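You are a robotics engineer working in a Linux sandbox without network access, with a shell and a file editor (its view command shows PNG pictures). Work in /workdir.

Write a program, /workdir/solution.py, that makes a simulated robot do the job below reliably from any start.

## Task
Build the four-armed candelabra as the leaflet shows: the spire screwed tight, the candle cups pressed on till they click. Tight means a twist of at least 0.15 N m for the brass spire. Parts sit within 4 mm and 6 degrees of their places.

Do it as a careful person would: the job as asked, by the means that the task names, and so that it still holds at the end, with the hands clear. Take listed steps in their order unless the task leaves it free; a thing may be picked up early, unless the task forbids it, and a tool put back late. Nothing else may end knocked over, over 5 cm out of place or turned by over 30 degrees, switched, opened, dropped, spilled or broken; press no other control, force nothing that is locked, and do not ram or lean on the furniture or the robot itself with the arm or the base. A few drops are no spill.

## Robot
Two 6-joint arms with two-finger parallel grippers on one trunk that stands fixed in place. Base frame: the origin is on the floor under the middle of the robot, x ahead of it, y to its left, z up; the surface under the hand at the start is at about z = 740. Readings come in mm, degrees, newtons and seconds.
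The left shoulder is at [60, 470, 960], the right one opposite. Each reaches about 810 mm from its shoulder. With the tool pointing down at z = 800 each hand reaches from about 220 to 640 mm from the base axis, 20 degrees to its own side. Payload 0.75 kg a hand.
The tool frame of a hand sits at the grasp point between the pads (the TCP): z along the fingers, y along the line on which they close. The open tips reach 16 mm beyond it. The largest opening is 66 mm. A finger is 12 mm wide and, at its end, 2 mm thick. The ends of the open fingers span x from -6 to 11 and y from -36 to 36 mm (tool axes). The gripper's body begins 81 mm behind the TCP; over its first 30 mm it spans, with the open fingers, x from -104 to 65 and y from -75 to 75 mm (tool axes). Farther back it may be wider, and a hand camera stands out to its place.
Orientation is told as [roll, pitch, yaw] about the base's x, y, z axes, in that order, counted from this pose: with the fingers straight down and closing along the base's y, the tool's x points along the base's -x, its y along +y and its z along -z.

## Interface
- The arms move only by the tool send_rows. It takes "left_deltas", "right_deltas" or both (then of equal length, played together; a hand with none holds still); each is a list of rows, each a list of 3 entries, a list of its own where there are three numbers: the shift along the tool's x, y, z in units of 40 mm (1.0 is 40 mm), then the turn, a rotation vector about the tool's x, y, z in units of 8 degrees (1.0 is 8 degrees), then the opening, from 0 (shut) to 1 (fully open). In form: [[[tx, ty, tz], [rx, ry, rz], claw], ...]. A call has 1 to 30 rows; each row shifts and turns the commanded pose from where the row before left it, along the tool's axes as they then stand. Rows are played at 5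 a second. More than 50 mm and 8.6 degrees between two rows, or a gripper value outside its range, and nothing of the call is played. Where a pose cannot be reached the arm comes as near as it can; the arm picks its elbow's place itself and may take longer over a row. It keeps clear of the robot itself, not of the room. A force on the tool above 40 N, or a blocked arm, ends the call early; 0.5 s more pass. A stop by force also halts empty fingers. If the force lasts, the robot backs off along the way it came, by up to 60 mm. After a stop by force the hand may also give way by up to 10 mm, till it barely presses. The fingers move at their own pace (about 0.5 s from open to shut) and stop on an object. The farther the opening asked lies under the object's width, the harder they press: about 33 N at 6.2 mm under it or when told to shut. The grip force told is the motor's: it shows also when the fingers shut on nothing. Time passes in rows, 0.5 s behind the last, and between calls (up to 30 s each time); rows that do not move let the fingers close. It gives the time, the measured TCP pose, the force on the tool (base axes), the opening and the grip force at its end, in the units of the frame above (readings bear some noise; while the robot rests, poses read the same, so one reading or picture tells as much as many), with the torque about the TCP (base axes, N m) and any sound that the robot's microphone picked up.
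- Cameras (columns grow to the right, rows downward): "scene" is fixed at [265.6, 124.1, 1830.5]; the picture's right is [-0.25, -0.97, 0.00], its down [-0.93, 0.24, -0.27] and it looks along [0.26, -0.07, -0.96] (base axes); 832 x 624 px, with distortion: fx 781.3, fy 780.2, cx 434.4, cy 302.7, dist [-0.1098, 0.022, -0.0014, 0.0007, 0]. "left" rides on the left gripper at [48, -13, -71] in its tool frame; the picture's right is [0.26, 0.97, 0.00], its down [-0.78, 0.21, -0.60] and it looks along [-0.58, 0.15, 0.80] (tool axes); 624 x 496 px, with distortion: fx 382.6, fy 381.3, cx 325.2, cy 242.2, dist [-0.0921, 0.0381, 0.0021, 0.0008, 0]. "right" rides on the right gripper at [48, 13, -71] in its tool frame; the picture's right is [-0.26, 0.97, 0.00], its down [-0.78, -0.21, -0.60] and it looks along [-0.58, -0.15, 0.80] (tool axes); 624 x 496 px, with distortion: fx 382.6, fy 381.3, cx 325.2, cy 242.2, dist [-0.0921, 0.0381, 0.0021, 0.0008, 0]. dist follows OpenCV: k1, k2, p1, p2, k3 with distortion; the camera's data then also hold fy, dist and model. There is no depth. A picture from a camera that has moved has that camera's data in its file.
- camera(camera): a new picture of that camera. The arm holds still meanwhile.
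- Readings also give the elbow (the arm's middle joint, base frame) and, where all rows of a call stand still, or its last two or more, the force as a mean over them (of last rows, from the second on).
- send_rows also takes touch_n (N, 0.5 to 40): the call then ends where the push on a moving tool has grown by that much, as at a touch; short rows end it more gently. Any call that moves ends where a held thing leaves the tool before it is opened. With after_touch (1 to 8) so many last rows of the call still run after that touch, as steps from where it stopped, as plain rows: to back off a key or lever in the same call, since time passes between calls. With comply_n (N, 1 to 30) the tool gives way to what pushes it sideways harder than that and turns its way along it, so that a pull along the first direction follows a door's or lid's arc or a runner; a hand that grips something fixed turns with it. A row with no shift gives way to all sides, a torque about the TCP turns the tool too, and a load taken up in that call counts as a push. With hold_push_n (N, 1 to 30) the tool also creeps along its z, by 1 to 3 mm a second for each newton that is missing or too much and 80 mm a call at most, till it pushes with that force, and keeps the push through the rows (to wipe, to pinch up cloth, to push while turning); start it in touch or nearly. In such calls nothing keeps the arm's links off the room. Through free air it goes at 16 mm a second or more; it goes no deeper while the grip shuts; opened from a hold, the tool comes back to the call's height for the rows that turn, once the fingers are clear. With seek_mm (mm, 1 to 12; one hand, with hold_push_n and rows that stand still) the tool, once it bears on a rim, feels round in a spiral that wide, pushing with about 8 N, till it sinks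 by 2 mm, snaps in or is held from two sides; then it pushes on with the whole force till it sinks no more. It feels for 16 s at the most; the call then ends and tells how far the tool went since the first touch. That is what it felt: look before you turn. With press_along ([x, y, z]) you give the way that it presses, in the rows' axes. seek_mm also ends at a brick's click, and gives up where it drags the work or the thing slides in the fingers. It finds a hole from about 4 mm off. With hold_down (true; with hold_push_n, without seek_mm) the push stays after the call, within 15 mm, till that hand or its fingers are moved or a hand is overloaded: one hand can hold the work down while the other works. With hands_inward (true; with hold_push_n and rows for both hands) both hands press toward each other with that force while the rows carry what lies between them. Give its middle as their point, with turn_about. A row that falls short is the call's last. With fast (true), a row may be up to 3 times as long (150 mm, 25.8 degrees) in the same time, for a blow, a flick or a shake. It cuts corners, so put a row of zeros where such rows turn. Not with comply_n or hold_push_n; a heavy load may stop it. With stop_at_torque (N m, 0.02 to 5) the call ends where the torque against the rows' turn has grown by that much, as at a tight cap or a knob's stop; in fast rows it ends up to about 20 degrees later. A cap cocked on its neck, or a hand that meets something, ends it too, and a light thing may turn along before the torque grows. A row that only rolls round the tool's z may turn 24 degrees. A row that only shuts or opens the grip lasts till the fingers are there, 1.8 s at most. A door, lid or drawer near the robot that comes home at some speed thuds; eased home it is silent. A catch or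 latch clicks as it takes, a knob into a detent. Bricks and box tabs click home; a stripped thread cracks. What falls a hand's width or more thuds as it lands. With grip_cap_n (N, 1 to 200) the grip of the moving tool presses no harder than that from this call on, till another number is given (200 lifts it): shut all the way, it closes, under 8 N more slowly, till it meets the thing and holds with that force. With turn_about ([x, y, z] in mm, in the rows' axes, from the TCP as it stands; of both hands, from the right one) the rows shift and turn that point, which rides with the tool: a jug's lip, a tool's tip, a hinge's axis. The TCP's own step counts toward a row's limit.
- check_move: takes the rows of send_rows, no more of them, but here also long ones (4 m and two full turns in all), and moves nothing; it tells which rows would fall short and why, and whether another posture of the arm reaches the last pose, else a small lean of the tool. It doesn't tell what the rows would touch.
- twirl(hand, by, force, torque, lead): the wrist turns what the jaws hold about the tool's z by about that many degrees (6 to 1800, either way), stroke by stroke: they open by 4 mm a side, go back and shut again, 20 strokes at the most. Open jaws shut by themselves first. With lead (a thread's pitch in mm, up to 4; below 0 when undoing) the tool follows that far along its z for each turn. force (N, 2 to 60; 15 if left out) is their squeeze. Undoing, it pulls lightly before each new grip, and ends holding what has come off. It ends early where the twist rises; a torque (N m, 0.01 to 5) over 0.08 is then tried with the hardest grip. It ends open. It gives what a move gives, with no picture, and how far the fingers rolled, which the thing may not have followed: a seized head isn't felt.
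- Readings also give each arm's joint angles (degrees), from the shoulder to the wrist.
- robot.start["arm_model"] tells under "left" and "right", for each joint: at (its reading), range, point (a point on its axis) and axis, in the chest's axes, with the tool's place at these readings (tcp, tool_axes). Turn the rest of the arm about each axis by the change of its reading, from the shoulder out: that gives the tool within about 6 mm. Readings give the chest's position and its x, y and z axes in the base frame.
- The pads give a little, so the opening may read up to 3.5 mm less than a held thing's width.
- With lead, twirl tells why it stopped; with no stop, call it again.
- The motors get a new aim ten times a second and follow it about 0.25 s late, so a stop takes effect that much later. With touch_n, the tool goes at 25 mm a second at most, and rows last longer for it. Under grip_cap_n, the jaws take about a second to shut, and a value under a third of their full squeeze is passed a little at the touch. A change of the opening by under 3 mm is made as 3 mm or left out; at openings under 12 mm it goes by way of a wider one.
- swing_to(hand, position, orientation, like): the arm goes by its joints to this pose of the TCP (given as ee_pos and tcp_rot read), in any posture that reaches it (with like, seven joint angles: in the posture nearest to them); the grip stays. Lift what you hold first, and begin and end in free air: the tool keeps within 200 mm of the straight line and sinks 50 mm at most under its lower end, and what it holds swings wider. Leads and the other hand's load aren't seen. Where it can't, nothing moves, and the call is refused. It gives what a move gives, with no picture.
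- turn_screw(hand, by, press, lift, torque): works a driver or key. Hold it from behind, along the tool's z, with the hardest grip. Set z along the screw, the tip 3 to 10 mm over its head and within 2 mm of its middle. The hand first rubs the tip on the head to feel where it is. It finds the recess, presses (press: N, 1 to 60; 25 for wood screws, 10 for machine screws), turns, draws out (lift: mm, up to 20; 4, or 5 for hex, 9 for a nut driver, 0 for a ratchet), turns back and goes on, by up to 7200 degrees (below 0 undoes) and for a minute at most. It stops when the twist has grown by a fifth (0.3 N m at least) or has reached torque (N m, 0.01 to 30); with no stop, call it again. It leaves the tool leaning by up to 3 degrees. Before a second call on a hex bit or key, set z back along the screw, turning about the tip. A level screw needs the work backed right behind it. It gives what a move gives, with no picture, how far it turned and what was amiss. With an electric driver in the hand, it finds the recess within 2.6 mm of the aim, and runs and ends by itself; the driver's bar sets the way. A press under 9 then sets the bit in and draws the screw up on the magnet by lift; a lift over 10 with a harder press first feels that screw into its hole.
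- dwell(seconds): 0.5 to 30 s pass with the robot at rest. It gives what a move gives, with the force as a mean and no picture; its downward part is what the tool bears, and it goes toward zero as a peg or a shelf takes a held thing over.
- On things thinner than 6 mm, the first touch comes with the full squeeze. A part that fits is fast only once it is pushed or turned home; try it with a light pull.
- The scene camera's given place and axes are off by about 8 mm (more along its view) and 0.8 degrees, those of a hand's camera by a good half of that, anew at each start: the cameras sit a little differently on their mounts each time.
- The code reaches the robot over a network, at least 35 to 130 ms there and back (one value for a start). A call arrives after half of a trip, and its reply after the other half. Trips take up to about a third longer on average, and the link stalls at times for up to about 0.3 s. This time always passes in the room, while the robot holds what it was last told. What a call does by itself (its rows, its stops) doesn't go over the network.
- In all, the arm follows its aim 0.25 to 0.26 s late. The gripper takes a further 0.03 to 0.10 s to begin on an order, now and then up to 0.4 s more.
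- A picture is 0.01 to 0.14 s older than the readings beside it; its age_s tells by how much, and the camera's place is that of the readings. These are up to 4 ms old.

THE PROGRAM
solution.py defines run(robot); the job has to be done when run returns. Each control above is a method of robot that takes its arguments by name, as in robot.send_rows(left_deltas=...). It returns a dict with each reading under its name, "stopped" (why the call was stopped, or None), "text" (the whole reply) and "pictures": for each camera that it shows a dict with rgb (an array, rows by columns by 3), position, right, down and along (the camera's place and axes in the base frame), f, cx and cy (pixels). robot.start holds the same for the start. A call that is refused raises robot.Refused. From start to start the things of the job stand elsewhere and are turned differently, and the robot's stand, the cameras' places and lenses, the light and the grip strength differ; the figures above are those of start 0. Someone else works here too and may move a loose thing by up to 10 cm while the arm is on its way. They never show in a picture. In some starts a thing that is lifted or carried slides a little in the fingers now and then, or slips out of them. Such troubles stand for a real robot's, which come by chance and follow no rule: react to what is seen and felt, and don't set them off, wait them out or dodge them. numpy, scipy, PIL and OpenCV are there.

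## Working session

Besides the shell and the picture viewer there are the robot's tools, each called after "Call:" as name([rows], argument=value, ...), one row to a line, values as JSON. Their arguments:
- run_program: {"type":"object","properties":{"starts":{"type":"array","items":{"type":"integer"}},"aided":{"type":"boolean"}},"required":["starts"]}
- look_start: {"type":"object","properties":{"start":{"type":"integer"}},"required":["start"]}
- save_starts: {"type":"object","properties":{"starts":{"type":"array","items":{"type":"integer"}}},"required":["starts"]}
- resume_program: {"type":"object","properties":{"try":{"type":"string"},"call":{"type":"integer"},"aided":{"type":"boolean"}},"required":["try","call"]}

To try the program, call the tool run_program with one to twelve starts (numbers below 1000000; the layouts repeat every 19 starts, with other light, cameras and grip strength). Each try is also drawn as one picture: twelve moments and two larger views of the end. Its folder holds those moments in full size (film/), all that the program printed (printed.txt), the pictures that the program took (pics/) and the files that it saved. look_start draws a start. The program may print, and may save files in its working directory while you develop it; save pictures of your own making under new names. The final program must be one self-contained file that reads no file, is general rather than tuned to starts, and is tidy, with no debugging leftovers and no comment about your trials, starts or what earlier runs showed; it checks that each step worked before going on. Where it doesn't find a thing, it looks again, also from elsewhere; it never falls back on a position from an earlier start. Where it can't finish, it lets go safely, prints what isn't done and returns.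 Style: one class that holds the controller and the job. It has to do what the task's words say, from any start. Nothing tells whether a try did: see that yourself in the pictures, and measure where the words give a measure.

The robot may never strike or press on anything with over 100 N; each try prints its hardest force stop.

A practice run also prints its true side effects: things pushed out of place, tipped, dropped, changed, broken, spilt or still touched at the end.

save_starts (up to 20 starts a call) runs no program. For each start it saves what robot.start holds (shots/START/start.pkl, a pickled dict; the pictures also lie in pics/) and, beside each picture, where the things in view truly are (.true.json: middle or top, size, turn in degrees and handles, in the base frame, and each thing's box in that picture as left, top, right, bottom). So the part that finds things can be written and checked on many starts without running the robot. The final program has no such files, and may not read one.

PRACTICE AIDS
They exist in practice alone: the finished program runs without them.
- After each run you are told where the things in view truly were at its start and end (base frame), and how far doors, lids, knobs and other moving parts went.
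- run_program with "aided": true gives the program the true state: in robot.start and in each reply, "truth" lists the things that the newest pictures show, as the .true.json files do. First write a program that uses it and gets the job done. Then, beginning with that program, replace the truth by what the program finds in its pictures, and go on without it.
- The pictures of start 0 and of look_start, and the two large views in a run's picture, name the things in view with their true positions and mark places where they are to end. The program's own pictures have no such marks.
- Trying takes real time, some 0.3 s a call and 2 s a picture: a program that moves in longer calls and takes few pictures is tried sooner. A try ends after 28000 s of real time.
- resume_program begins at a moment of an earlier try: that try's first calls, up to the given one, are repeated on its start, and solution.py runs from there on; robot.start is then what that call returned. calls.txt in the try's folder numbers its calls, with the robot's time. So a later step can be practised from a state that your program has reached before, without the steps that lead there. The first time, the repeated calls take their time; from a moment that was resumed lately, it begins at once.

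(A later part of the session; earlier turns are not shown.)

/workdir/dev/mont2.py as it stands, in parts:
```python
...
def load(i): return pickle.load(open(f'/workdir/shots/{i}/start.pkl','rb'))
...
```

View /workdir/view/m.png

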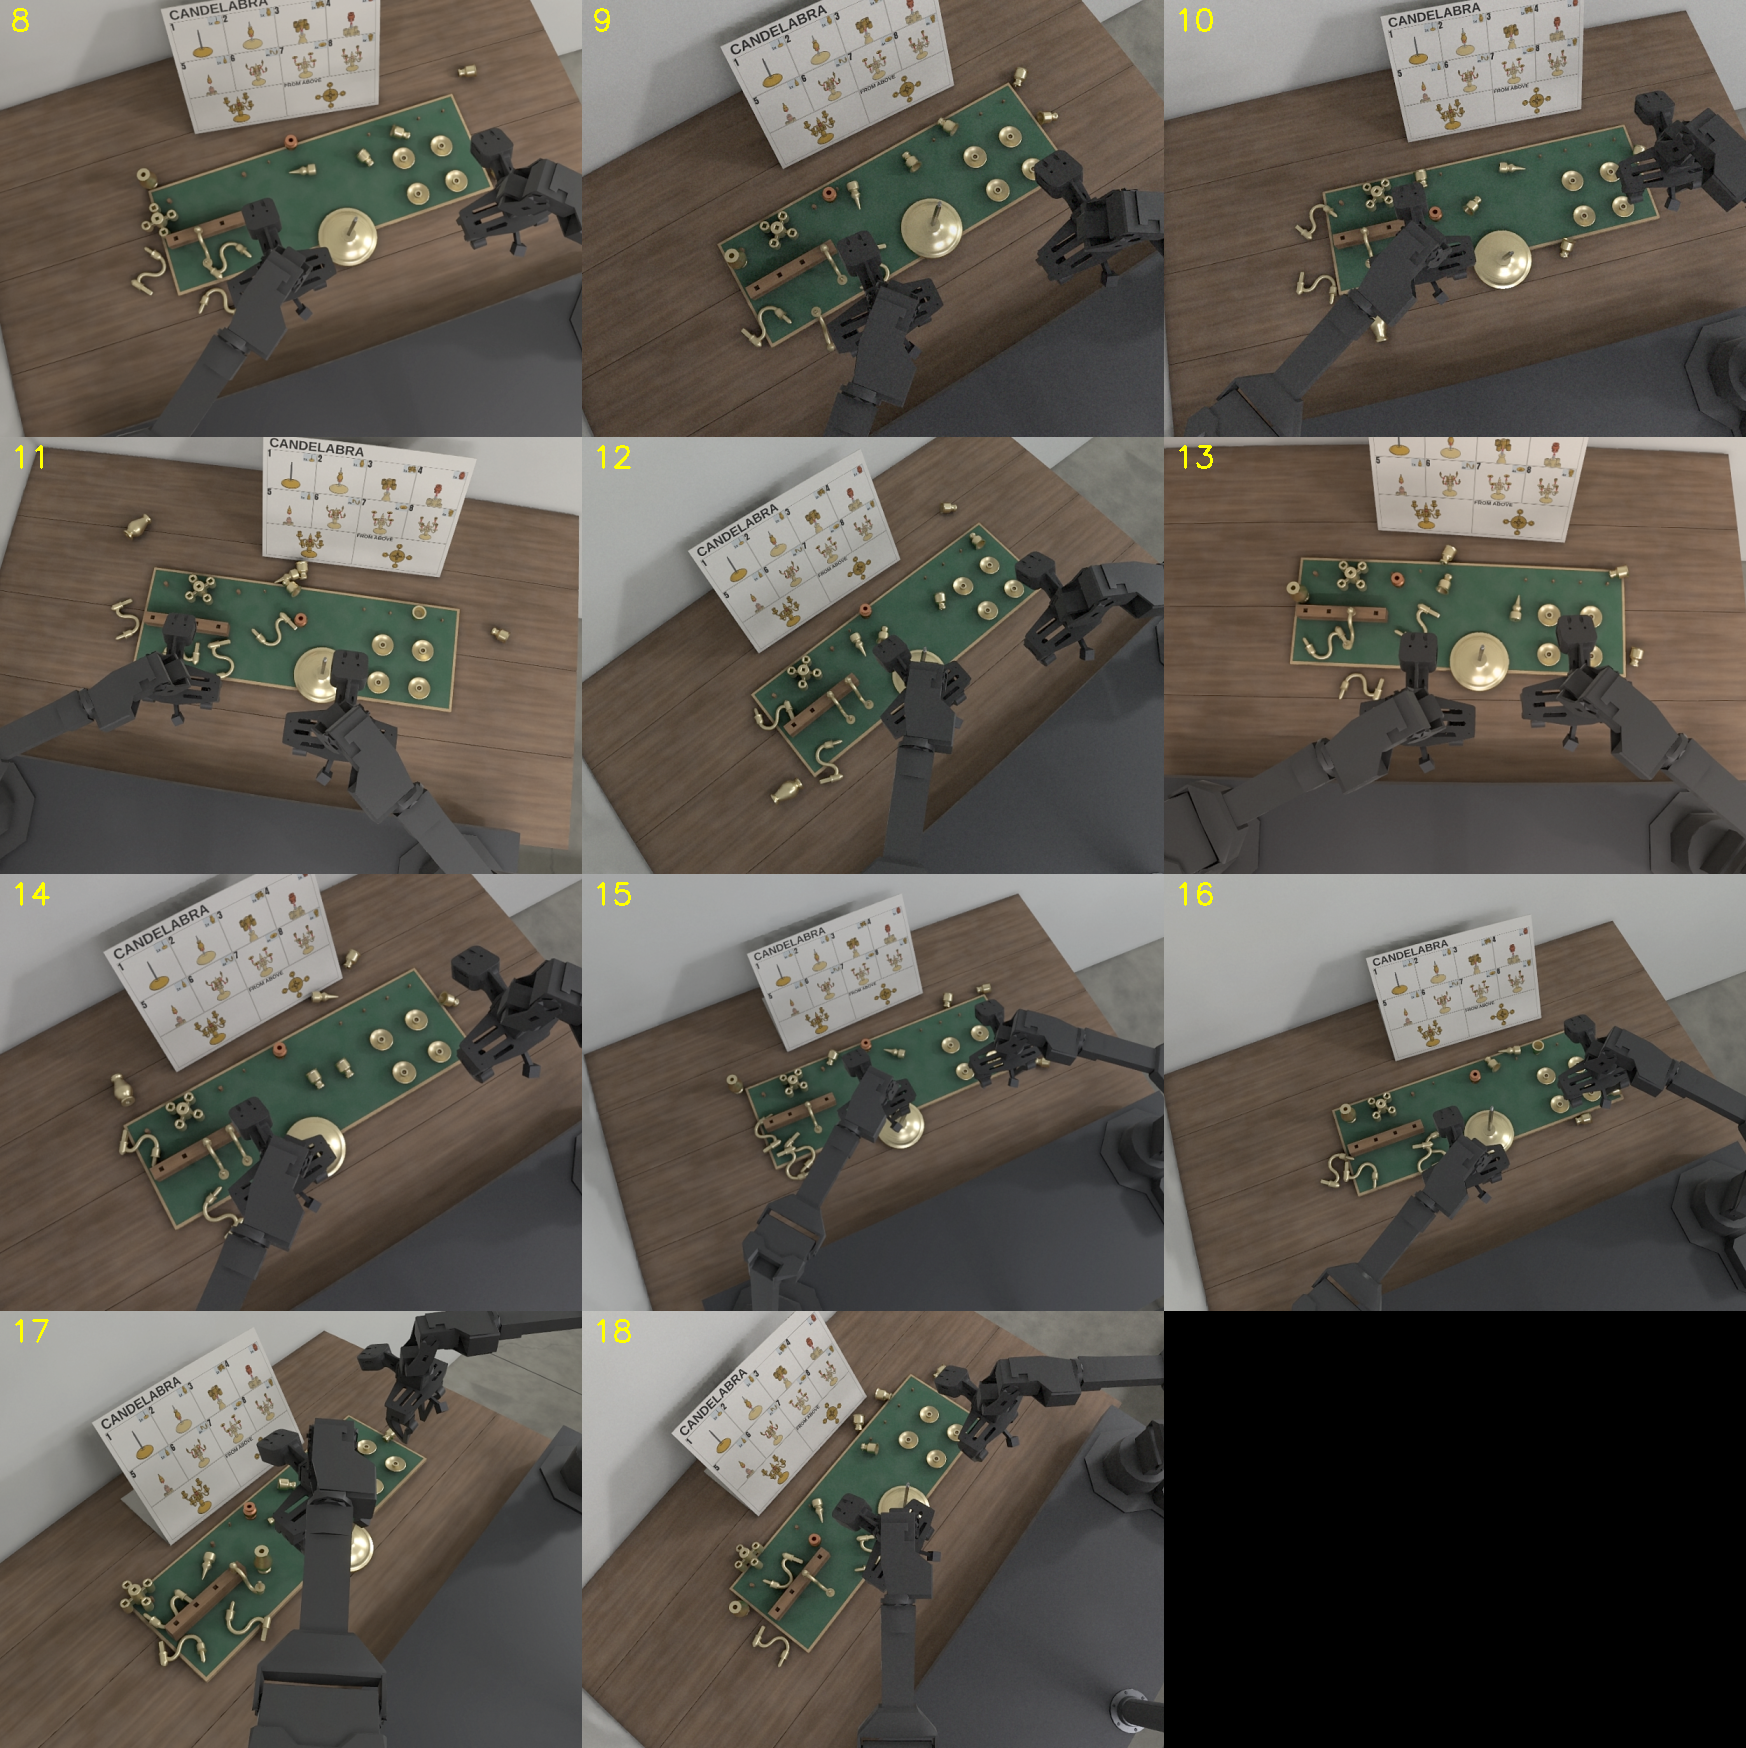

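```bash
cd /workdir; cat > dev/base.py <<'E'
import numpy as np, pickle, time, os
from scipy.spatial.transform import Rotation as Rot
R0=np.diag([-1.,1.,-1.])
def rv(v): return Rot.from_rotvec(v).as_matrix()
def logr(R): return Rot.from_matrix(R).as_rotvec()
def unit(v): v=np.asarray(v,float); return v/np.linalg.norm(v)
def rpy2R(r): return Rot.from_euler('xyz',r,degrees=True).as_matrix()@R0
def R2rpy(R): return Rot.from_matrix(R@R0).as_euler('xyz',degrees=True)
def frame(z,x):
    z=unit(z); x=unit(np.asarray(x,float)-z*np.dot(x,z)); return np.column_stack([x,np.cross(z,x),z])
CAM={'left':(np.array([48,-13,-71.]),np.array([[.26,.97,0],[-.78,.21,-.6],[-.58,.15,.8]]).T),
     'right':(np.array([48,13,-71.]),np.array([[-.26,.97,0],[-.78,-.21,-.6],[-.58,-.15,.8]]).T)}
def Rx(a): c,s=np.cos(a),np.sin(a); return np.array([[1,0,0],[0,c,-s],[0,s,c]])
def Ry(a): c,s=np.cos(a),np.sin(a); return np.array([[c,0,s],[0,1,0],[-s,0,c]])
def Rz(a): c,s=np.cos(a),np.sin(a); return np.array([[c,-s,0],[s,c,0],[0,0,1]])
L1,A1,L2,L3=305.8,np.radians(11.23),300.,199.7
TOOL=np.array([[0,0,1.],[0,1,0],[-1,0,0]])
def fk(h,q):
    s=1 if h=='right' else -1
    q=np.radians(q); p=np.array([60,-470.*s,960]); R=Rz(s*q[0])@Ry(q[1])
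    p=p+R@[L1*np.sin(A1),0,L1*np.cos(A1)]; R=R@Ry(q[2]-np.pi/2)
    p=p+R@[L2,0,0]; R=R@Rx(s*q[3])@Ry(q[4])@Rx(s*q[5])
    return p+R@[L3,0,0],R@TOOL
def ik(h,p,R):
    s=1 if h=='right' else -1
    w=np.asarray(p)-L3*R[:,2]-[60,-470.*s,960]
    az=np.arctan2(w[1],w[0]); r=np.hypot(w[0],w[1]); d=np.hypot(r,w[2])
    if d>L1+L2-1: return []
    a=np.arccos((L1**2+d*d-L2**2)/(2*L1*d)); b=np.arccos((L1**2+L2**2-d*d)/(2*L1*L2))
    q2=np.arctan2(r,w[2])-a-A1; q3=np.pi-b+A1
    M=(Rz(az)@Ry(q2+q3-np.pi/2)).T@R@TOOL.T
    out=[]
    for sg in(1,-1):
        q5=sg*np.arccos(np.clip(M[0,0],-1,1))
        q4=np.arctan2(sg*M[1,0],-sg*M[2,0]); q6=np.arctan2(sg*M[0,1],sg*M[0,2])
        q=np.degrees([s*az,q2,q3,s*q4,q5,s*q6])
        if -104<q[1]<70 and 2<q[2]<178 and abs(q[3])<175 and -105<q[4]<126 and abs(q[5])<175: out.append(q)
    return out
class Bot:
    def __init__(s,robot):
        s.r=robot; s.last=robot.start; s.log=[]; s.claw={h:min(1,robot.start[h+'_finger_gap']/66) for h in('left','right')}; s.n=0
    def take(s,x,tag=''):
        s.last=x; s.log.append((tag,x)); return x
    def pose(s,h): return np.array(s.last[h+'_ee_pos'],float),rpy2R(s.last[h+'_tcp_rot'])
    def q(s,h): return np.delete(s.last[h+'_joint angles'],2)
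    def rows(s,h,p,R,step=30,ang=7,claw=None):
        p0,Ra=s.pose(h); w=logr(Ra.T@R)
        n=int(max(1,np.ceil(np.linalg.norm(p-p0)/step),np.ceil(np.degrees(np.linalg.norm(w))/ang)))
        if claw is not None: s.claw[h]=claw
        return [[list(((Ra@rv(w*i/n)).T@(p-p0))/n/40),list(np.degrees(w)/n/8),s.claw[h]] for i in range(n)]
    def move(s,h,p,R,step=30,ang=7,claw=None,**k):
        rows=s.rows(h,np.asarray(p,float),R,step,ang,claw)
        for i in range(0,len(rows),30):
            x=s.take(s.r.send_rows(**{h+'_deltas':rows[i:i+30]},**k),'move')
            if x['stopped']: print('stopped',x['stopped']); break
        return s.err(h,p,R)
    def err(s,h,p,R):
        p1,R1=s.pose(h); return np.round(p1-p,1),np.round(np.degrees(logr(R1@R.T)),1)
    def swing(s,h,p,R,like=None):
        k={} if like is None else {'like':[float(v) for v in np.insert(like,2,0)]}
        s.take(s.r.swing_to(hand=h,position=[float(v) for v in p],orientation=[float(v) for v in R2rpy(R)],**k),'swing'); return s.err(h,p,R)
    def pic(s,c,tag=''):
        return s.take(s.r.camera(camera=c),'pic '+tag)['pictures'][c]
    def save(s,name='log.pkl'): pickle.dump((s.r.start,s.log),open(name,'wb'))
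E
python3 -c "
import sys; sys.path.insert(0,'dev')
from base import *
s=pickle.load(open('shots/0/start.pkl','rb'))
for h in('left','right'):
    q=np.delete(s['arm_model'][h]['at'],2); p,R=fk(h,q); print(p,s[h+'_ee_pos'],R2rpy(R),s[h+'_tcp_rot'],ik(h,p,R),q)
"
cat > solution.py <<'E'
import sys,os,time
sys.path.insert(0,'/workdir/dev')
from base import *
def run(robot):
    print(os.getcwd())
    b=Bot(robot); h='left'
    p,R=b.pose(h)
    for i in range(3):
        t=time.time(); x=b.take(robot.send_rows(left_deltas=[[[0,0,0],[0,0,0],1]])); print(time.time()-t,x['time_s'],b.err(h,p,R),list(x['pictures']))
    print(x['text']); print(x.keys())
    for d in ([50,0,0],[0,0,-50],[0,0,50],[0,50,0],[2,0,0],[2,0,0],[2,0,0],[0,0,2],[0,0,2],[0,0,2],[0,0,-2],[0,0,-2]):
        p=b.pose(h)[0]+d
        t=time.time();print(d,b.move(h,p,R),b.last['left_wrist_force'],b.last['time_s'],time.time()-t)
    # leaflet
    for h,p,z in (('left',[570,60,950],[1,-.3,-.25]),('right',[570,-150,950],[1,.3,-.25])):
        R=frame(z,[0,0,1])
        print(ik(h,p,R))
        t=time.time(); print(b.swing(h,p,R),b.q(h),time.time()-t,b.last['time_s']); print(b.move(h,p,R)); t=time.time(); b.pic(h); print(time.time()-t,b.last['time_s'])
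        print(b.last['text'])
        b.pic('scene')
        s=1 if h=='left' else -1
        b.swing(h,[300,s*300,1000],R0)
    b.pic('scene')
    b.save()
E
```

```text
[ 325.44439225  138.14099278 1028.85740729] [325.7, 137.9, 1028.9] [ 1.05281358  0.8610267  -0.19192834] [1.0, 0.8, -0.2] [array([5.134e+01, 1.389e+01, 7.771e+01, 1.000e-02, 8.976e+01, 5.114e+01])] [5.134e+01 1.389e+01 7.771e+01 1.000e-02 8.976e+01 5.114e+01]
[ 260.9115757  -125.15062936 1093.42185078] [260.9, -125.3, 1093.6] [-0.96539982  0.626875    0.29296708] [-1.0, 0.6, 0.2] [array([5.9750e+01, 9.2000e+00, 7.1880e+01, 5.0000e-02, 1.0007e+02,
       5.9460e+01])] [5.9750e+01 9.2000e+00 7.1880e+01 5.0000e-02 1.0007e+02 5.9460e+01]
```

Call:
run_program(starts=[0], aided=true)

```text
start 0: the program crashed; ended at 16 s after 18 calls; force stops 0; side effects: none; picture: runs/003_start0/film.png
truly, at the start (base frame, mm): candelabra foot middle [481.0, 10.0, 845.0], turned -88.0 degrees; baluster stem middle [566.0, 341.0, 785.0], turned -148.0 degrees; four-way hub middle [595.0, 248.0, 772.0], turned -43.0 degrees; copper knop middle [617.0, -91.0, 769.0], turned 166.0 degrees; scroll arm middle [409.0, 400.0, 754.0], turned -75.0 degrees; drip pan middle [451.0, -181.0, 765.0], turned -88.0 degrees; scroll arm middle [427.0, 113.0, 756.0], turned 178.0 degrees; drip pan middle [453.0, -271.0, 765.0], turned -88.0 degrees; scroll arm middle [431.0, 351.0, 761.0], turned 100.0 degrees; drip pan middle [536.0, -179.0, 765.0], turned -88.0 degrees; scroll arm middle [394.0, 266.0, 756.0], turned -106.0 degrees; drip pan middle [538.0, -269.0, 765.0], turned -88.0 degrees; brass spire middle [563.0, 116.0, 762.0], turned 52.0 degrees; candle cup middle [541.0, -111.0, 765.0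], turned -99.0 degrees; candle cup middle [616.0, -187.0, 771.0], turned -88.0 degrees; candle cup middle [474.0, -96.0, 765.0], turned -173.0 degrees
truly, at the end (base frame, mm): candelabra foot middle [481.0, 10.0, 845.0], turned -88.0 degrees; baluster stem middle [566.0, 341.0, 785.0], turned -148.0 degrees; four-way hub middle [595.0, 248.0, 772.0], turned -43.0 degrees; copper knop middle [617.0, -91.0, 769.0], turned 166.0 degrees; scroll arm middle [409.0, 400.0, 754.0], turned -75.0 degrees; drip pan middle [451.0, -181.0, 765.0], turned -88.0 degrees; scroll arm middle [427.0, 113.0, 756.0], turned 178.0 degrees; drip pan middle [453.0, -271.0, 765.0], turned -88.0 degrees; scroll arm middle [431.0, 351.0, 761.0], turned 100.0 degrees; drip pan middle [536.0, -179.0, 765.0], turned -88.0 degrees; scroll arm middle [394.0, 266.0, 756.0], turned -106.0 degrees; drip pan middle [538.0, -269.0, 765.0], turned -88.0 degrees; brass spire middle [563.0, 116.0, 762.0], turned 52.0 degrees; candle cup middle [541.0, -111.0, 765.0], turned -99.0 degrees; candle cup middle [616.0, -187.0, 771.0], turned -88.0 degrees; candle cup middle [474.0, -96.0, 765.0], turned -173.0 degrees
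orce', 'right_ft_torque', 'right_finger_gap', 'right_grip_force', 'right_joint angles', 'right_elbow', "left joints allow a turn about the tool's z of", 'chest position', 'chest axes', 'truth', 'pictures'])
[50, 0, 0] (array([-1.6,  2.7, -0.1]), array([-0.1,  0.3,  0.2])) [-8.1, 7.6, -4.3] 3.4 0.5529401302337646
[0, 0, -50] (array([ 3.4, -1.3,  6.5]), array([-0.6, -0.6, -0.1])) [0.4, -1.1, 3.9] 4.3 0.5110187530517578
[0, 0, 50] (array([-1.4,  1.7, -6.3]), array([ 0.6,  0.3, -0.1])) [-7.1, 9.5, -3.9] 5.3 0.5142967700958252
[0, 50, 0] (array([ 3.2, -5. , -4.1]), array([0.3, 0.4, 0.1])) [8.3, -8.7, 3.1] 6.2 0.8765344619750977
[2, 0, 0] (array([-1.7, -0.4,  0.2]), array([0. , 0.1, 0. ])) [8.0, -7.9, 2.1] 7.0 0.4876251220703125
[2, 0, 0] (array([-1.8,  0.1, -0.1]), array([0. , 0.1, 0. ])) [1.9, -3.7, 0.3] 7.8 0.4876060485839844
[2, 0, 0] (array([-1.8,  0.8,  0.1]), array([ 0.1,  0.2, -0. ])) [-2.4, 1.7, -3.5] 8.5 0.40958595275878906
[0, 0, 2] (array([ 0.4,  0.2, -1.8]), array([ 0.1,  0.2, -0.1])) [-3.7, 0.3, -3.4] 9.3 0.49646735191345215
[0, 0, 2] (array([ 0.8,  0.3, -1.4]), array([-0. , -0.2, -0.1])) [2.8, -3.3, -1.8] 10.1 0.41116905212402344
[0, 0, 2] (array([-0.4,  0.5, -1.5]), array([ 0.1, -0. , -0.1])) [-0.9, -0.7, -4.7] 10.8 0.4031522274017334
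[0, 0, -2] (array([ 0.4, -0.1,  2.6]), array([ 0.1, -0. , -0.1])) [0.3, 0.2, -3.3] 11.6 0.88334059715271
[0, 0, -2] (array([ 1.2, -1.2,  1.9]), array([-0.2, -0.4,  0. ])) [5.2, -4.9, 3.0] 12.4 0.6274456977844238
[array([  47.5508981 ,   37.46115599,   85.9880351 , -118.06402706,
         34.41406045,  -49.20794266]), array([ 47.5508981 ,  37.46115599,  85.9880351 ,  61.93597294,
       -34.41406045, 130.79205734])]
(array([ 1.9,  3.2, -7.4]), array([-0.1,  0.9,  0.6])) [  47.3   38.    86.  -117.4   34.3  -49.1] 1.7986106872558594 15.4
(array([-0.7,  0.1, -7.9]), array([ 0.8,  0.6, -0.2]))
Traceback (most recent call last):
  File "solution.py", line 18, in run
    t=time.time(); print(b.swing(h,p,R),b.q(h),time.time()-t,b.last['time_s']); print(b.move(h,p,R)); t=time.time(); b.pic(h); print(time.time()-t,b.last['time_s'])
                                                                                                                                                   ~~~~~~^^^^^^^^^^
KeyError: 'time_s'
```

```bash
cd /workdir; head -c 3000 runs/003_start0/printed.txt; ls runs/003_start0 runs/003_start0/pics runs/003_start0/film; cat runs/003_start0/calls.txt | head -5
```

```text
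/workdir/runs/003_start0
0.41980719566345215 0.8 (array([-0.4, -0.2,  0. ]), array([0. , 0.1, 0.1])) []
0.47279953956604004 1.6 (array([-0.3, -0.2,  0. ]), array([0. , 0.1, 0.1])) []
0.4366025924682617 2.4 (array([-0.3, -0.2,  0. ]), array([0. , 0.1, 0.1])) []
time_s: 2.4
left_ee_pos: [325.4, 137.7, 1028.9]
left_tcp_rot: [1.0, 0.9, -0.1]
left_wrist_force: [0.4, 0.1, 0.0]
left_mean force: [-0.66, 0.5, -0.43]
left_ft_torque: [0.04, -0.04, 0.02]
left_finger_gap: 65.9
left_grip_force: 0.0
left_joint angles: [51.3, 13.9, 0.0, 77.7, 0.1, 89.8, 51.1]
left_elbow: [141.0, 368.9, 1237.0]
right_ee_pos: [261.0, -125.8, 1093.7]
right_tcp_rot: [-1.1, 0.5, 0.2]
right_wrist_force: [-1.5, -3.1, -3.1]
right_mean force: [-1.81, -3.3, -2.79]
right_ft_torque: [0.11, 0.02, 0.06]
right_finger_gap: 65.9
right_grip_force: 0.0
right_joint angles: [59.8, 9.2, 0.0, 71.8, -0.1, 100.2, 59.5]
right_elbow: [113.9, -377.9, 1247.1]
left joints allow a turn about the tool's z of: [220.0, -120.0]
chest position: [-0.1, 0.1, 959.9]
chest axes: [[1.0, 0.0, 0.0], [0.0, 1.0, 0.0], [0.0, 0.0, 1.0]]
dict_keys(['stopped', 'text', 'time_s', 'left_ee_pos', 'left_tcp_rot', 'left_wrist_force', 'left_mean force', 'left_ft_torque', 'left_finger_gap', 'left_grip_force', 'left_joint angles', 'left_elbow', 'right_ee_pos', 'right_tcp_rot', 'right_wrist_force', 'right_mean force', 'right_ft_torque', 'right_finger_gap', 'right_grip_force', 'right_joint angles', 'right_elbow', "left joints allow a turn about the tool's z of", 'chest position', 'chest axes', 'truth', 'pictures'])
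[50, 0, 0] (array([-1.6,  2.7, -0.1]), array([-0.1,  0.3,  0.2])) [-8.1, 7.6, -4.3] 3.4 0.5529401302337646
[0, 0, -50] (array([ 3.4, -1.3,  6.5]), array([-0.6, -0.6, -0.1])) [0.4, -1.1, 3.9] 4.3 0.5110187530517578
[0, 0, 50] (array([-1.4,  1.7, -6.3]), array([ 0.6,  0.3, -0.1])) [-7.1, 9.5, -3.9] 5.3 0.5142967700958252
[0, 50, 0] (array([ 3.2, -5. , -4.1]), array([0.3, 0.4, 0.1])) [8.3, -8.7, 3.1] 6.2 0.8765344619750977
[2, 0, 0] (array([-1.7, -0.4,  0.2]), array([0. , 0.1, 0. ])) [8.0, -7.9, 2.1] 7.0 0.4876251220703125
[2, 0, 0] (array([-1.8,  0.1, -0.1]), array([0. , 0.1, 0. ])) [1.9, -3.7, 0.3] 7.8 0.4876060485839844
[2, 0, 0] (array([-1.8,  0.8,  0.1]), array([ 0.1,  0.2, -0. ])) [-2.4, 1.7, -3.5] 8.5 0.40958595275878906
[0, 0, 2] (array([ 0.4,  0.2, -1.8]), array([ 0.1,  0.2, -0.1])) [-3.7, 0.3, -3.4] 9.3 0.49646735191345215
[0, 0, 2] (array([ 0.8,  0.3, -1.4]), array([-0. , -0.2, -0.1])) [2.8, -3.3, -1.8] 10.1 0.41116905212402344
[0, 0, 2] (array([-0.4,  0.5, -1.5]), array([ 0.1, -0. , -0.1])) [-0.9, -0.7, -4.7] 10.8 0.4031522274017334
[0, 0, -2] (array([ 0.4, -0.1,  2.6]), array([ 0.1, -0. , -0.1])) [0.3, 0.2, -3.3] 11.6 0.88334059715271
[0, 0, -2] (array([ 1.2, -1.2,  1.9]), array([-0.2, -0.4,  0. ])) [5.2, -4.9, 3.0] 12.4 0.6274456977844238
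[array([  47.5508981 ,   37.46115599,   85.9880351 , -118.06402706,
         34.41406045,  -49.20794266]), array([ 47.5508981 ,  37.46115599,  85.9880351 ,  61.93597294,
       -34runs/003_start0:
calls.txt
film
film.png
pics
printed.txt
solution.py

runs/003_start0/film:
00_0s.png
01_0s.png
02_5s.png
03_5s.png
04_5s.png
05_11s.png
06_11s.png
07_16s.png
08_16s.png
09_16s.png
10_16s.png
11_16s.png

runs/003_start0/pics:
000_left.json
000_left.png
000_right.json
000_right.png
000_scene.json
000_scene.png
021_left.json
021_left.png
1 0.8 s send_rows
2 1.6 s send_rows
3 2.4 s send_rows
4 3.4 s send_rows
5 4.3 s send_rows
```

```bash
cd /workdir; python3 - <<'E'
import re
s=open('dev/base.py').read()
s=s.replace("""        s.last=x; s.log.append((tag,x)); return x""","""        if 'time_s' in x: s.last=x
        s.log.append((tag,x)); return x""")
open('dev/base.py','w').write(s)
import cv2
im=cv2.imread('runs/003_start0/pics/021_left.png'); cv2.imwrite('view/a.png',cv2.resize(im[::-1,::-1],None,fx=2,fy=2,interpolation=cv2.INTER_CUBIC))
E
```

```text
(no output)
```

View /workdir/view/a.png

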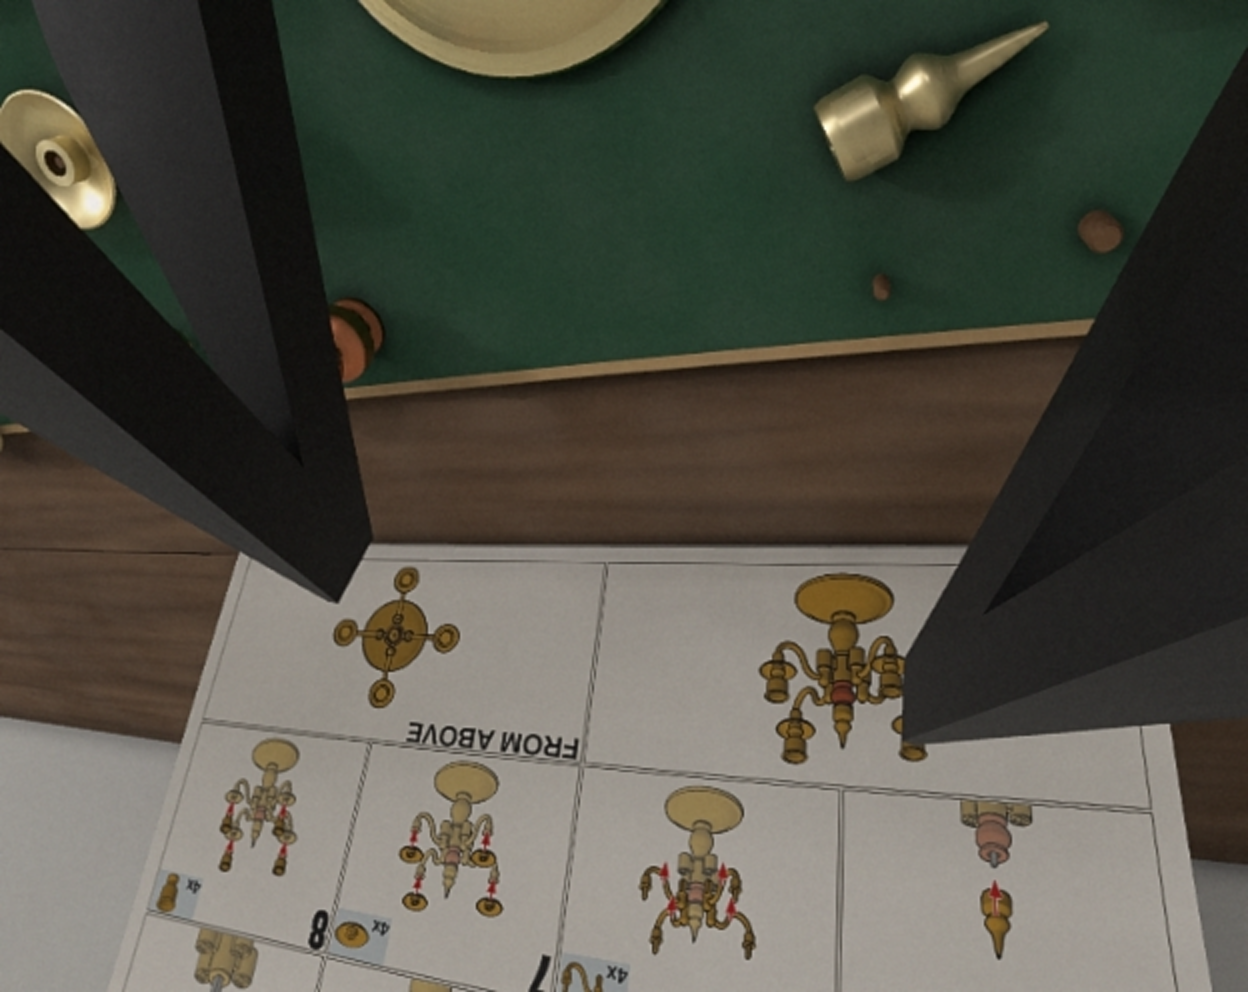

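```bash
cd /workdir; cat >> dev/base.py <<'E'
BODY=np.array([[x,y,z] for x in(-104,-20,65) for y in(-75,0,75) for z in(-81,-111)]+[[x,y,z] for x in(-6,11) for y in(-36,36) for z in(16,-30)]+[[62,y,-55] for y in(-28,28)]+[[x,y,-200] for x in (-40,40) for y in(-40,40)],float)
def look_pose(h,target,d,dist,zmin=775,qref=None,avoid=(),rolls=range(0,360,10)):
    t,M=CAM[h]; U,_,V=np.linalg.svd(M); M=U@V
    best=None; d=unit(d)
    for a in rolls:
        C=frame(d,np.cross(d,[0.01,0,1]))@Rz(np.radians(a)); R=C@M.T; p=np.asarray(target)-d*dist-R@t
        B=p+BODY@R.T
        if B[:,2].min()<zmin: continue
        if any(((np.linalg.norm(B[:,:2]-c[:2],axis=1)<c[3])&(B[:,2]<c[2])).any() for c in map(np.array,avoid)): continue
        if ((B[:,0]>680+(B[:,2]-740)*0.3)&(B[:,2]<1020)).any(): continue
        for q in ik(h,p,R):
            c=abs(q[3])*.5+abs(q[5])*.3+max(0,25-abs(q[4]))*5+max(0,30-q[2])*5+(0 if qref is None else np.abs(q-qref).sum()*.3)
            if best is None or c<best[0]: best=(c,p,R,q)
    return best and best[1:]
E
cat > solution.py <<'E'
import sys,os,time
sys.path.insert(0,'/workdir/dev')
from base import *
def run(robot):
    b=Bot(robot)
    T={}
    for t in robot.start['truth']: T.setdefault(t['name'],[]).append(t)
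    foot=np.array(T['candelabra foot'][0]['centre']); av=[(foot[0],foot[1],960,60)]
    def view(h,tg,az,el,dist,tag):
        az,el=np.radians([az,el]); d=[np.cos(az)*np.cos(el),np.sin(az)*np.cos(el),-np.sin(el)]
        g=look_pose(h,tg,d,dist,qref=b.q(h),avoid=av,zmin=800 if tg[0]>400 else 760)
        if not g: print('no view',tag); return
        p,R,q=g
        try:
            p0,Ra=b.pose(h)
            if p0[2]<930: b.move(h,p0+[0,0,90],Ra)
            up=p+[0,0,80 if p[2]<930 else 0]
            if not ik(h,up,R): up=p+[0,0,40]
            b.swing(h,up,R,q); e=b.move(h,p,R)
        except robot.Refused as ex: print(tag,ex); return
        b.pic(h,tag); print(len(b.log),tag,e,b.q(h))
    def park(h):
        s=1 if h=='left' else -1
        p0,Ra=b.pose(h)
        if p0[2]<930: b.move(h,p0+[0,0,90],Ra)
        b.swing(h,[250,s*400,1050],R0)
    park('right'); park('left'); b.pic('scene')
    h='left'
    view(h,[760,0,900],-10,25,260,'leaflet')
    view(h,[760,60,930],-10,25,170,'leaflet')
    view(h,[720,50,800],-10,35,170,'leaflet')
    for n in ['baluster stem','four-way hub','brass spire']:
        c=T[n][0]['centre']
        for az,el in((-30,80),(-30,45),(-70,30),(30,45)): view(h,c,az,el,150,n)
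    for t in T['scroll arm']:
        if t['centre'][1]>150:
            for az,el in((-30,85),(-30,45),(-90,35)): view(h,t['centre'],az,el,170,'arm')
    view(h,foot+[0,0,85],-40,40,130,'rod'); view(h,foot+[0,0,85],-40,10,130,'rod'); view(h,foot+[0,0,-20],-40,25,260,'foot')
    park(h); h='right'
    view(h,[760,-100,930],10,25,170,'leaflet')
    for n in ['copper knop','candle cup','drip pan']:
        for t in T[n][:3 if n=='candle cup' else 1]:
            for az,el in((30,80),(30,45),(80,30),(-30,40)): view(h,t['centre'],az,el,140,n)
    park(h); b.pic('scene')
    b.save()
E
```

```text
(no output)
```

Call:
run_program(starts=[6], aided=true)

```text
start 6: the program ran to its end; ended at 65 s after 63 calls; force stops 0; side effects: none; picture: runs/004_start6/film.png
truly, at the start (base frame, mm): candelabra foot middle [424.0, 62.0, 845.0], turned 154.0 degrees; baluster stem middle [515.0, 433.0, 758.0], turned 178.0 degrees; four-way hub middle [606.0, 231.0, 772.0], turned -45.0 degrees; copper knop middle [546.0, -13.0, 769.0], turned 136.0 degrees; scroll arm middle [439.0, 333.0, 760.0], turned 172.0 degrees; drip pan middle [451.0, -194.0, 765.0], turned -90.0 degrees; scroll arm middle [483.0, 271.0, 794.0], turned -180.0 degrees; drip pan middle [451.0, -284.0, 765.0], turned -90.0 degrees; scroll arm middle [454.0, 193.0, 760.0], turned 165.0 degrees; drip pan middle [536.0, -194.0, 765.0], turned -90.0 degrees; scroll arm middle [630.0, 330.0, 756.0], turned 93.0 degrees; drip pan middle [536.0, -284.0, 765.0], turned -90.0 degrees; brass spire middle [627.0, 39.0, 763.0], turned 166.0 degrees; candle cup middle [624.0, -26.0, 765.0], turned 53.0 degrees; candle cup middle [616.0, -204.0, 771.0], turned -90.0 degrees; candle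 cup middle [687.0, -287.0, 753.0], turned -31.0 degrees
truly, at the end (base frame, mm): candelabra foot middle [424.0, 62.0, 845.0], turned 154.0 degrees; baluster stem middle [515.0, 433.0, 758.0], turned 178.0 degrees; four-way hub middle [606.0, 231.0, 772.0], turned -45.0 degrees; copper knop middle [546.0, -13.0, 769.0], turned 136.0 degrees; scroll arm middle [439.0, 333.0, 760.0], turned 172.0 degrees; drip pan middle [451.0, -194.0, 765.0], turned -90.0 degrees; scroll arm middle [483.0, 271.0, 794.0], turned -180.0 degrees; drip pan middle [451.0, -284.0, 765.0], turned -90.0 degrees; scroll arm middle [454.0, 193.0, 760.0], turned 165.0 degrees; drip pan middle [536.0, -194.0, 765.0], turned -90.0 degrees; scroll arm middle [630.0, 330.0, 756.0], turned 93.0 degrees; drip pan middle [536.0, -284.0, 765.0], turned -90.0 degrees; brass spire middle [627.0, 39.0, 763.0], turned 166.0 degrees; candle cup middle [624.0, -26.0, 765.0], turned 53.0 degrees; candle cup middle [616.0, -204.0, 771.0], turned -90.0 degrees; candle cup middle [687.0, -287.0, 753.0], turned -31.0 degrees
6 leaflet (array([ 1.8,  1.2, -6.7]), array([0.3, 0.4, 0.3])) [37.6 52.8 32.9  6.4 54.3 37.8]
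9 leaflet (array([  0.1,   1.6, -12.7]), array([0.3, 1.1, 0.2])) [27.1 57.2 35.3 34.6 37.9 33.9]
12 leaflet (array([1.7, 0.6, 5.7]), array([-0.1, -0. ,  0.3])) [29.4 63.8 35.1 28.5 43.  34.8]
16 baluster stem (array([ 1.8, -1.3, 12.6]), array([-0.5, -0.7, -0.8])) [ 11.9  40.6  76.8 -18.3  82.8 -45.7]
no view baluster stem
no view baluster stem
no view baluster stem
20 four-way hub (array([ 3.6, -2.6,  5.3]), array([-0.2, -0.5, -0.3])) [ 34.9  58.9  43.2 -36.5  81.2 -78.6]
no view four-way hub
no view four-way hub
no view four-way hub
no view brass spire
no view brass spire
no view brass spire
no view brass spire
24 arm (array([ 0.7, -1. , 11.2]), array([-0.5, -0.9,  0.2])) [ 21.1  37.3  79.9  -2.8  93.5 -20.2]
no view arm
no view arm
28 arm (array([ 2.4, -0.8,  4.2]), array([-0.2, -0.3, -0.2])) [ 25.4  50.3  50.1  -0.9 110.9 -17. ]
32 arm (array([ 1.2, -1.8,  9.6]), array([-0.7, -1.1, -0.2])) [ 24.1  14.7 111.5   1.6  44.3 -21.8]
36 arm (array([ 5.6, -1.4,  5.5]), array([-0. , -0.4,  0. ])) [  8.5  29.3  92.6  21.8  63.  -99.8]
40 arm (array([ 2.4, -1.2,  3.8]), array([ 0.1, -0.3,  0.5])) [ 31.6  55.4  47.    8.9 108.    0.2]
no view arm
no view arm
44 arm (array([ 2.3, -0.7,  5. ]), array([ 0.1, -0. , -0.4])) [ 24.6  63.   33.9 -34.5  90.3 -84.3]
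no view arm
no view arm
no view rod
no view rod
48 foot (array([-0.4,  0.7,  7.7]), array([-0.9, -0.1,  0.1])) [ 54.9  -0.5 127.8 -15.7  25.3  13.1]
53 leaflet (array([  0.2,  -0.5, -13.2]), array([-0.1,  1.1, -0.4])) [24.2 53.8 38.9 31.1 43.2 26.9]
no view copper knop
no view copper knop
no view copper knop
no view copper knop
no view candle cup
no view candle cup
no view candle cup
no view candle cup
56 candle cup (array([1.9, 0.7, 5.8]), array([ 0.2, -0.6,  0.1])) [ 36.8  61.3  41.1 -38.9  76.5 -84.2]
no view candle cup
no view candle cup
no view candle cup
no view candle cup
no view candle cup
no view candle cup
no view candle cup
60 drip pan (array([ 2. ,  1.6, 14.1]), array([ 0.9, -0.6, -0.3])) [ 44.1  46.   67.8 -21.7  87.7 -41.4]
no view drip pan
no view drip pan
no view drip pan
```

```bash
cd /workdir; cat > dev/sheet.py <<'E'
import sys,glob,cv2,numpy as np,os
# sheet.py out cols scale files...
def sheet(out,cols,sc,files,gamma=.75):
    g=[]
    for f in files:
        x=cv2.imread(f) if isinstance(f,str) else f
        x=np.ascontiguousarray((255*(x/255.)**gamma).astype(np.uint8))
        x=cv2.resize(x,None,fx=sc,fy=sc,interpolation=cv2.INTER_AREA if sc<1 else cv2.INTER_CUBIC)
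        if isinstance(f,str): cv2.putText(x,os.path.basename(f)[:-4],(4,16),0,.5,(0,255,255),1)
        g.append(x)
    H=max(x.shape[0] for x in g);W=max(x.shape[1] for x in g)
    g=[np.pad(x,((0,H-x.shape[0]),(0,W-x.shape[1]),(0,0))) for x in g]
    while len(g)%cols: g.append(np.zeros_like(g[0]))
    cv2.imwrite(out,np.vstack([np.hstack(g[i:i+cols]) for i in range(0,len(g),cols)]))
if __name__=='__main__': sheet(sys.argv[1],int(sys.argv[2]),float(sys.argv[3]),sys.argv[4:])
E
ls runs/004_start6/pics/*.png | tr '\n' ' '; F=($(ls runs/004_start6/pics/*_left.png runs/004_start6/pics/*_right.png | grep -v 000_)); python3 dev/sheet.py view/a.png 2 1.4 ${F[1]} ${F[2]} ${F[12]} ${F[11]};  python3 dev/sheet.py view/b.png 3 1 ${F[@]:3:8} ${F[14]}
```

```text
runs/004_start6/pics/000_left.png runs/004_start6/pics/000_right.png runs/004_start6/pics/000_scene.png runs/004_start6/pics/003_scene.png runs/004_start6/pics/006_left.png runs/004_start6/pics/010_left.png runs/004_start6/pics/013_left.png runs/004_start6/pics/018_left.png runs/004_start6/pics/022_left.png runs/004_start6/pics/027_left.png runs/004_start6/pics/032_left.png runs/004_start6/pics/037_left.png runs/004_start6/pics/041_left.png runs/004_start6/pics/046_left.png runs/004_start6/pics/051_left.png runs/004_start6/pics/056_left.png runs/004_start6/pics/062_right.png runs/004_start6/pics/065_right.png runs/004_start6/pics/070_right.png runs/004_start6/pics/074_scene.png 
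```

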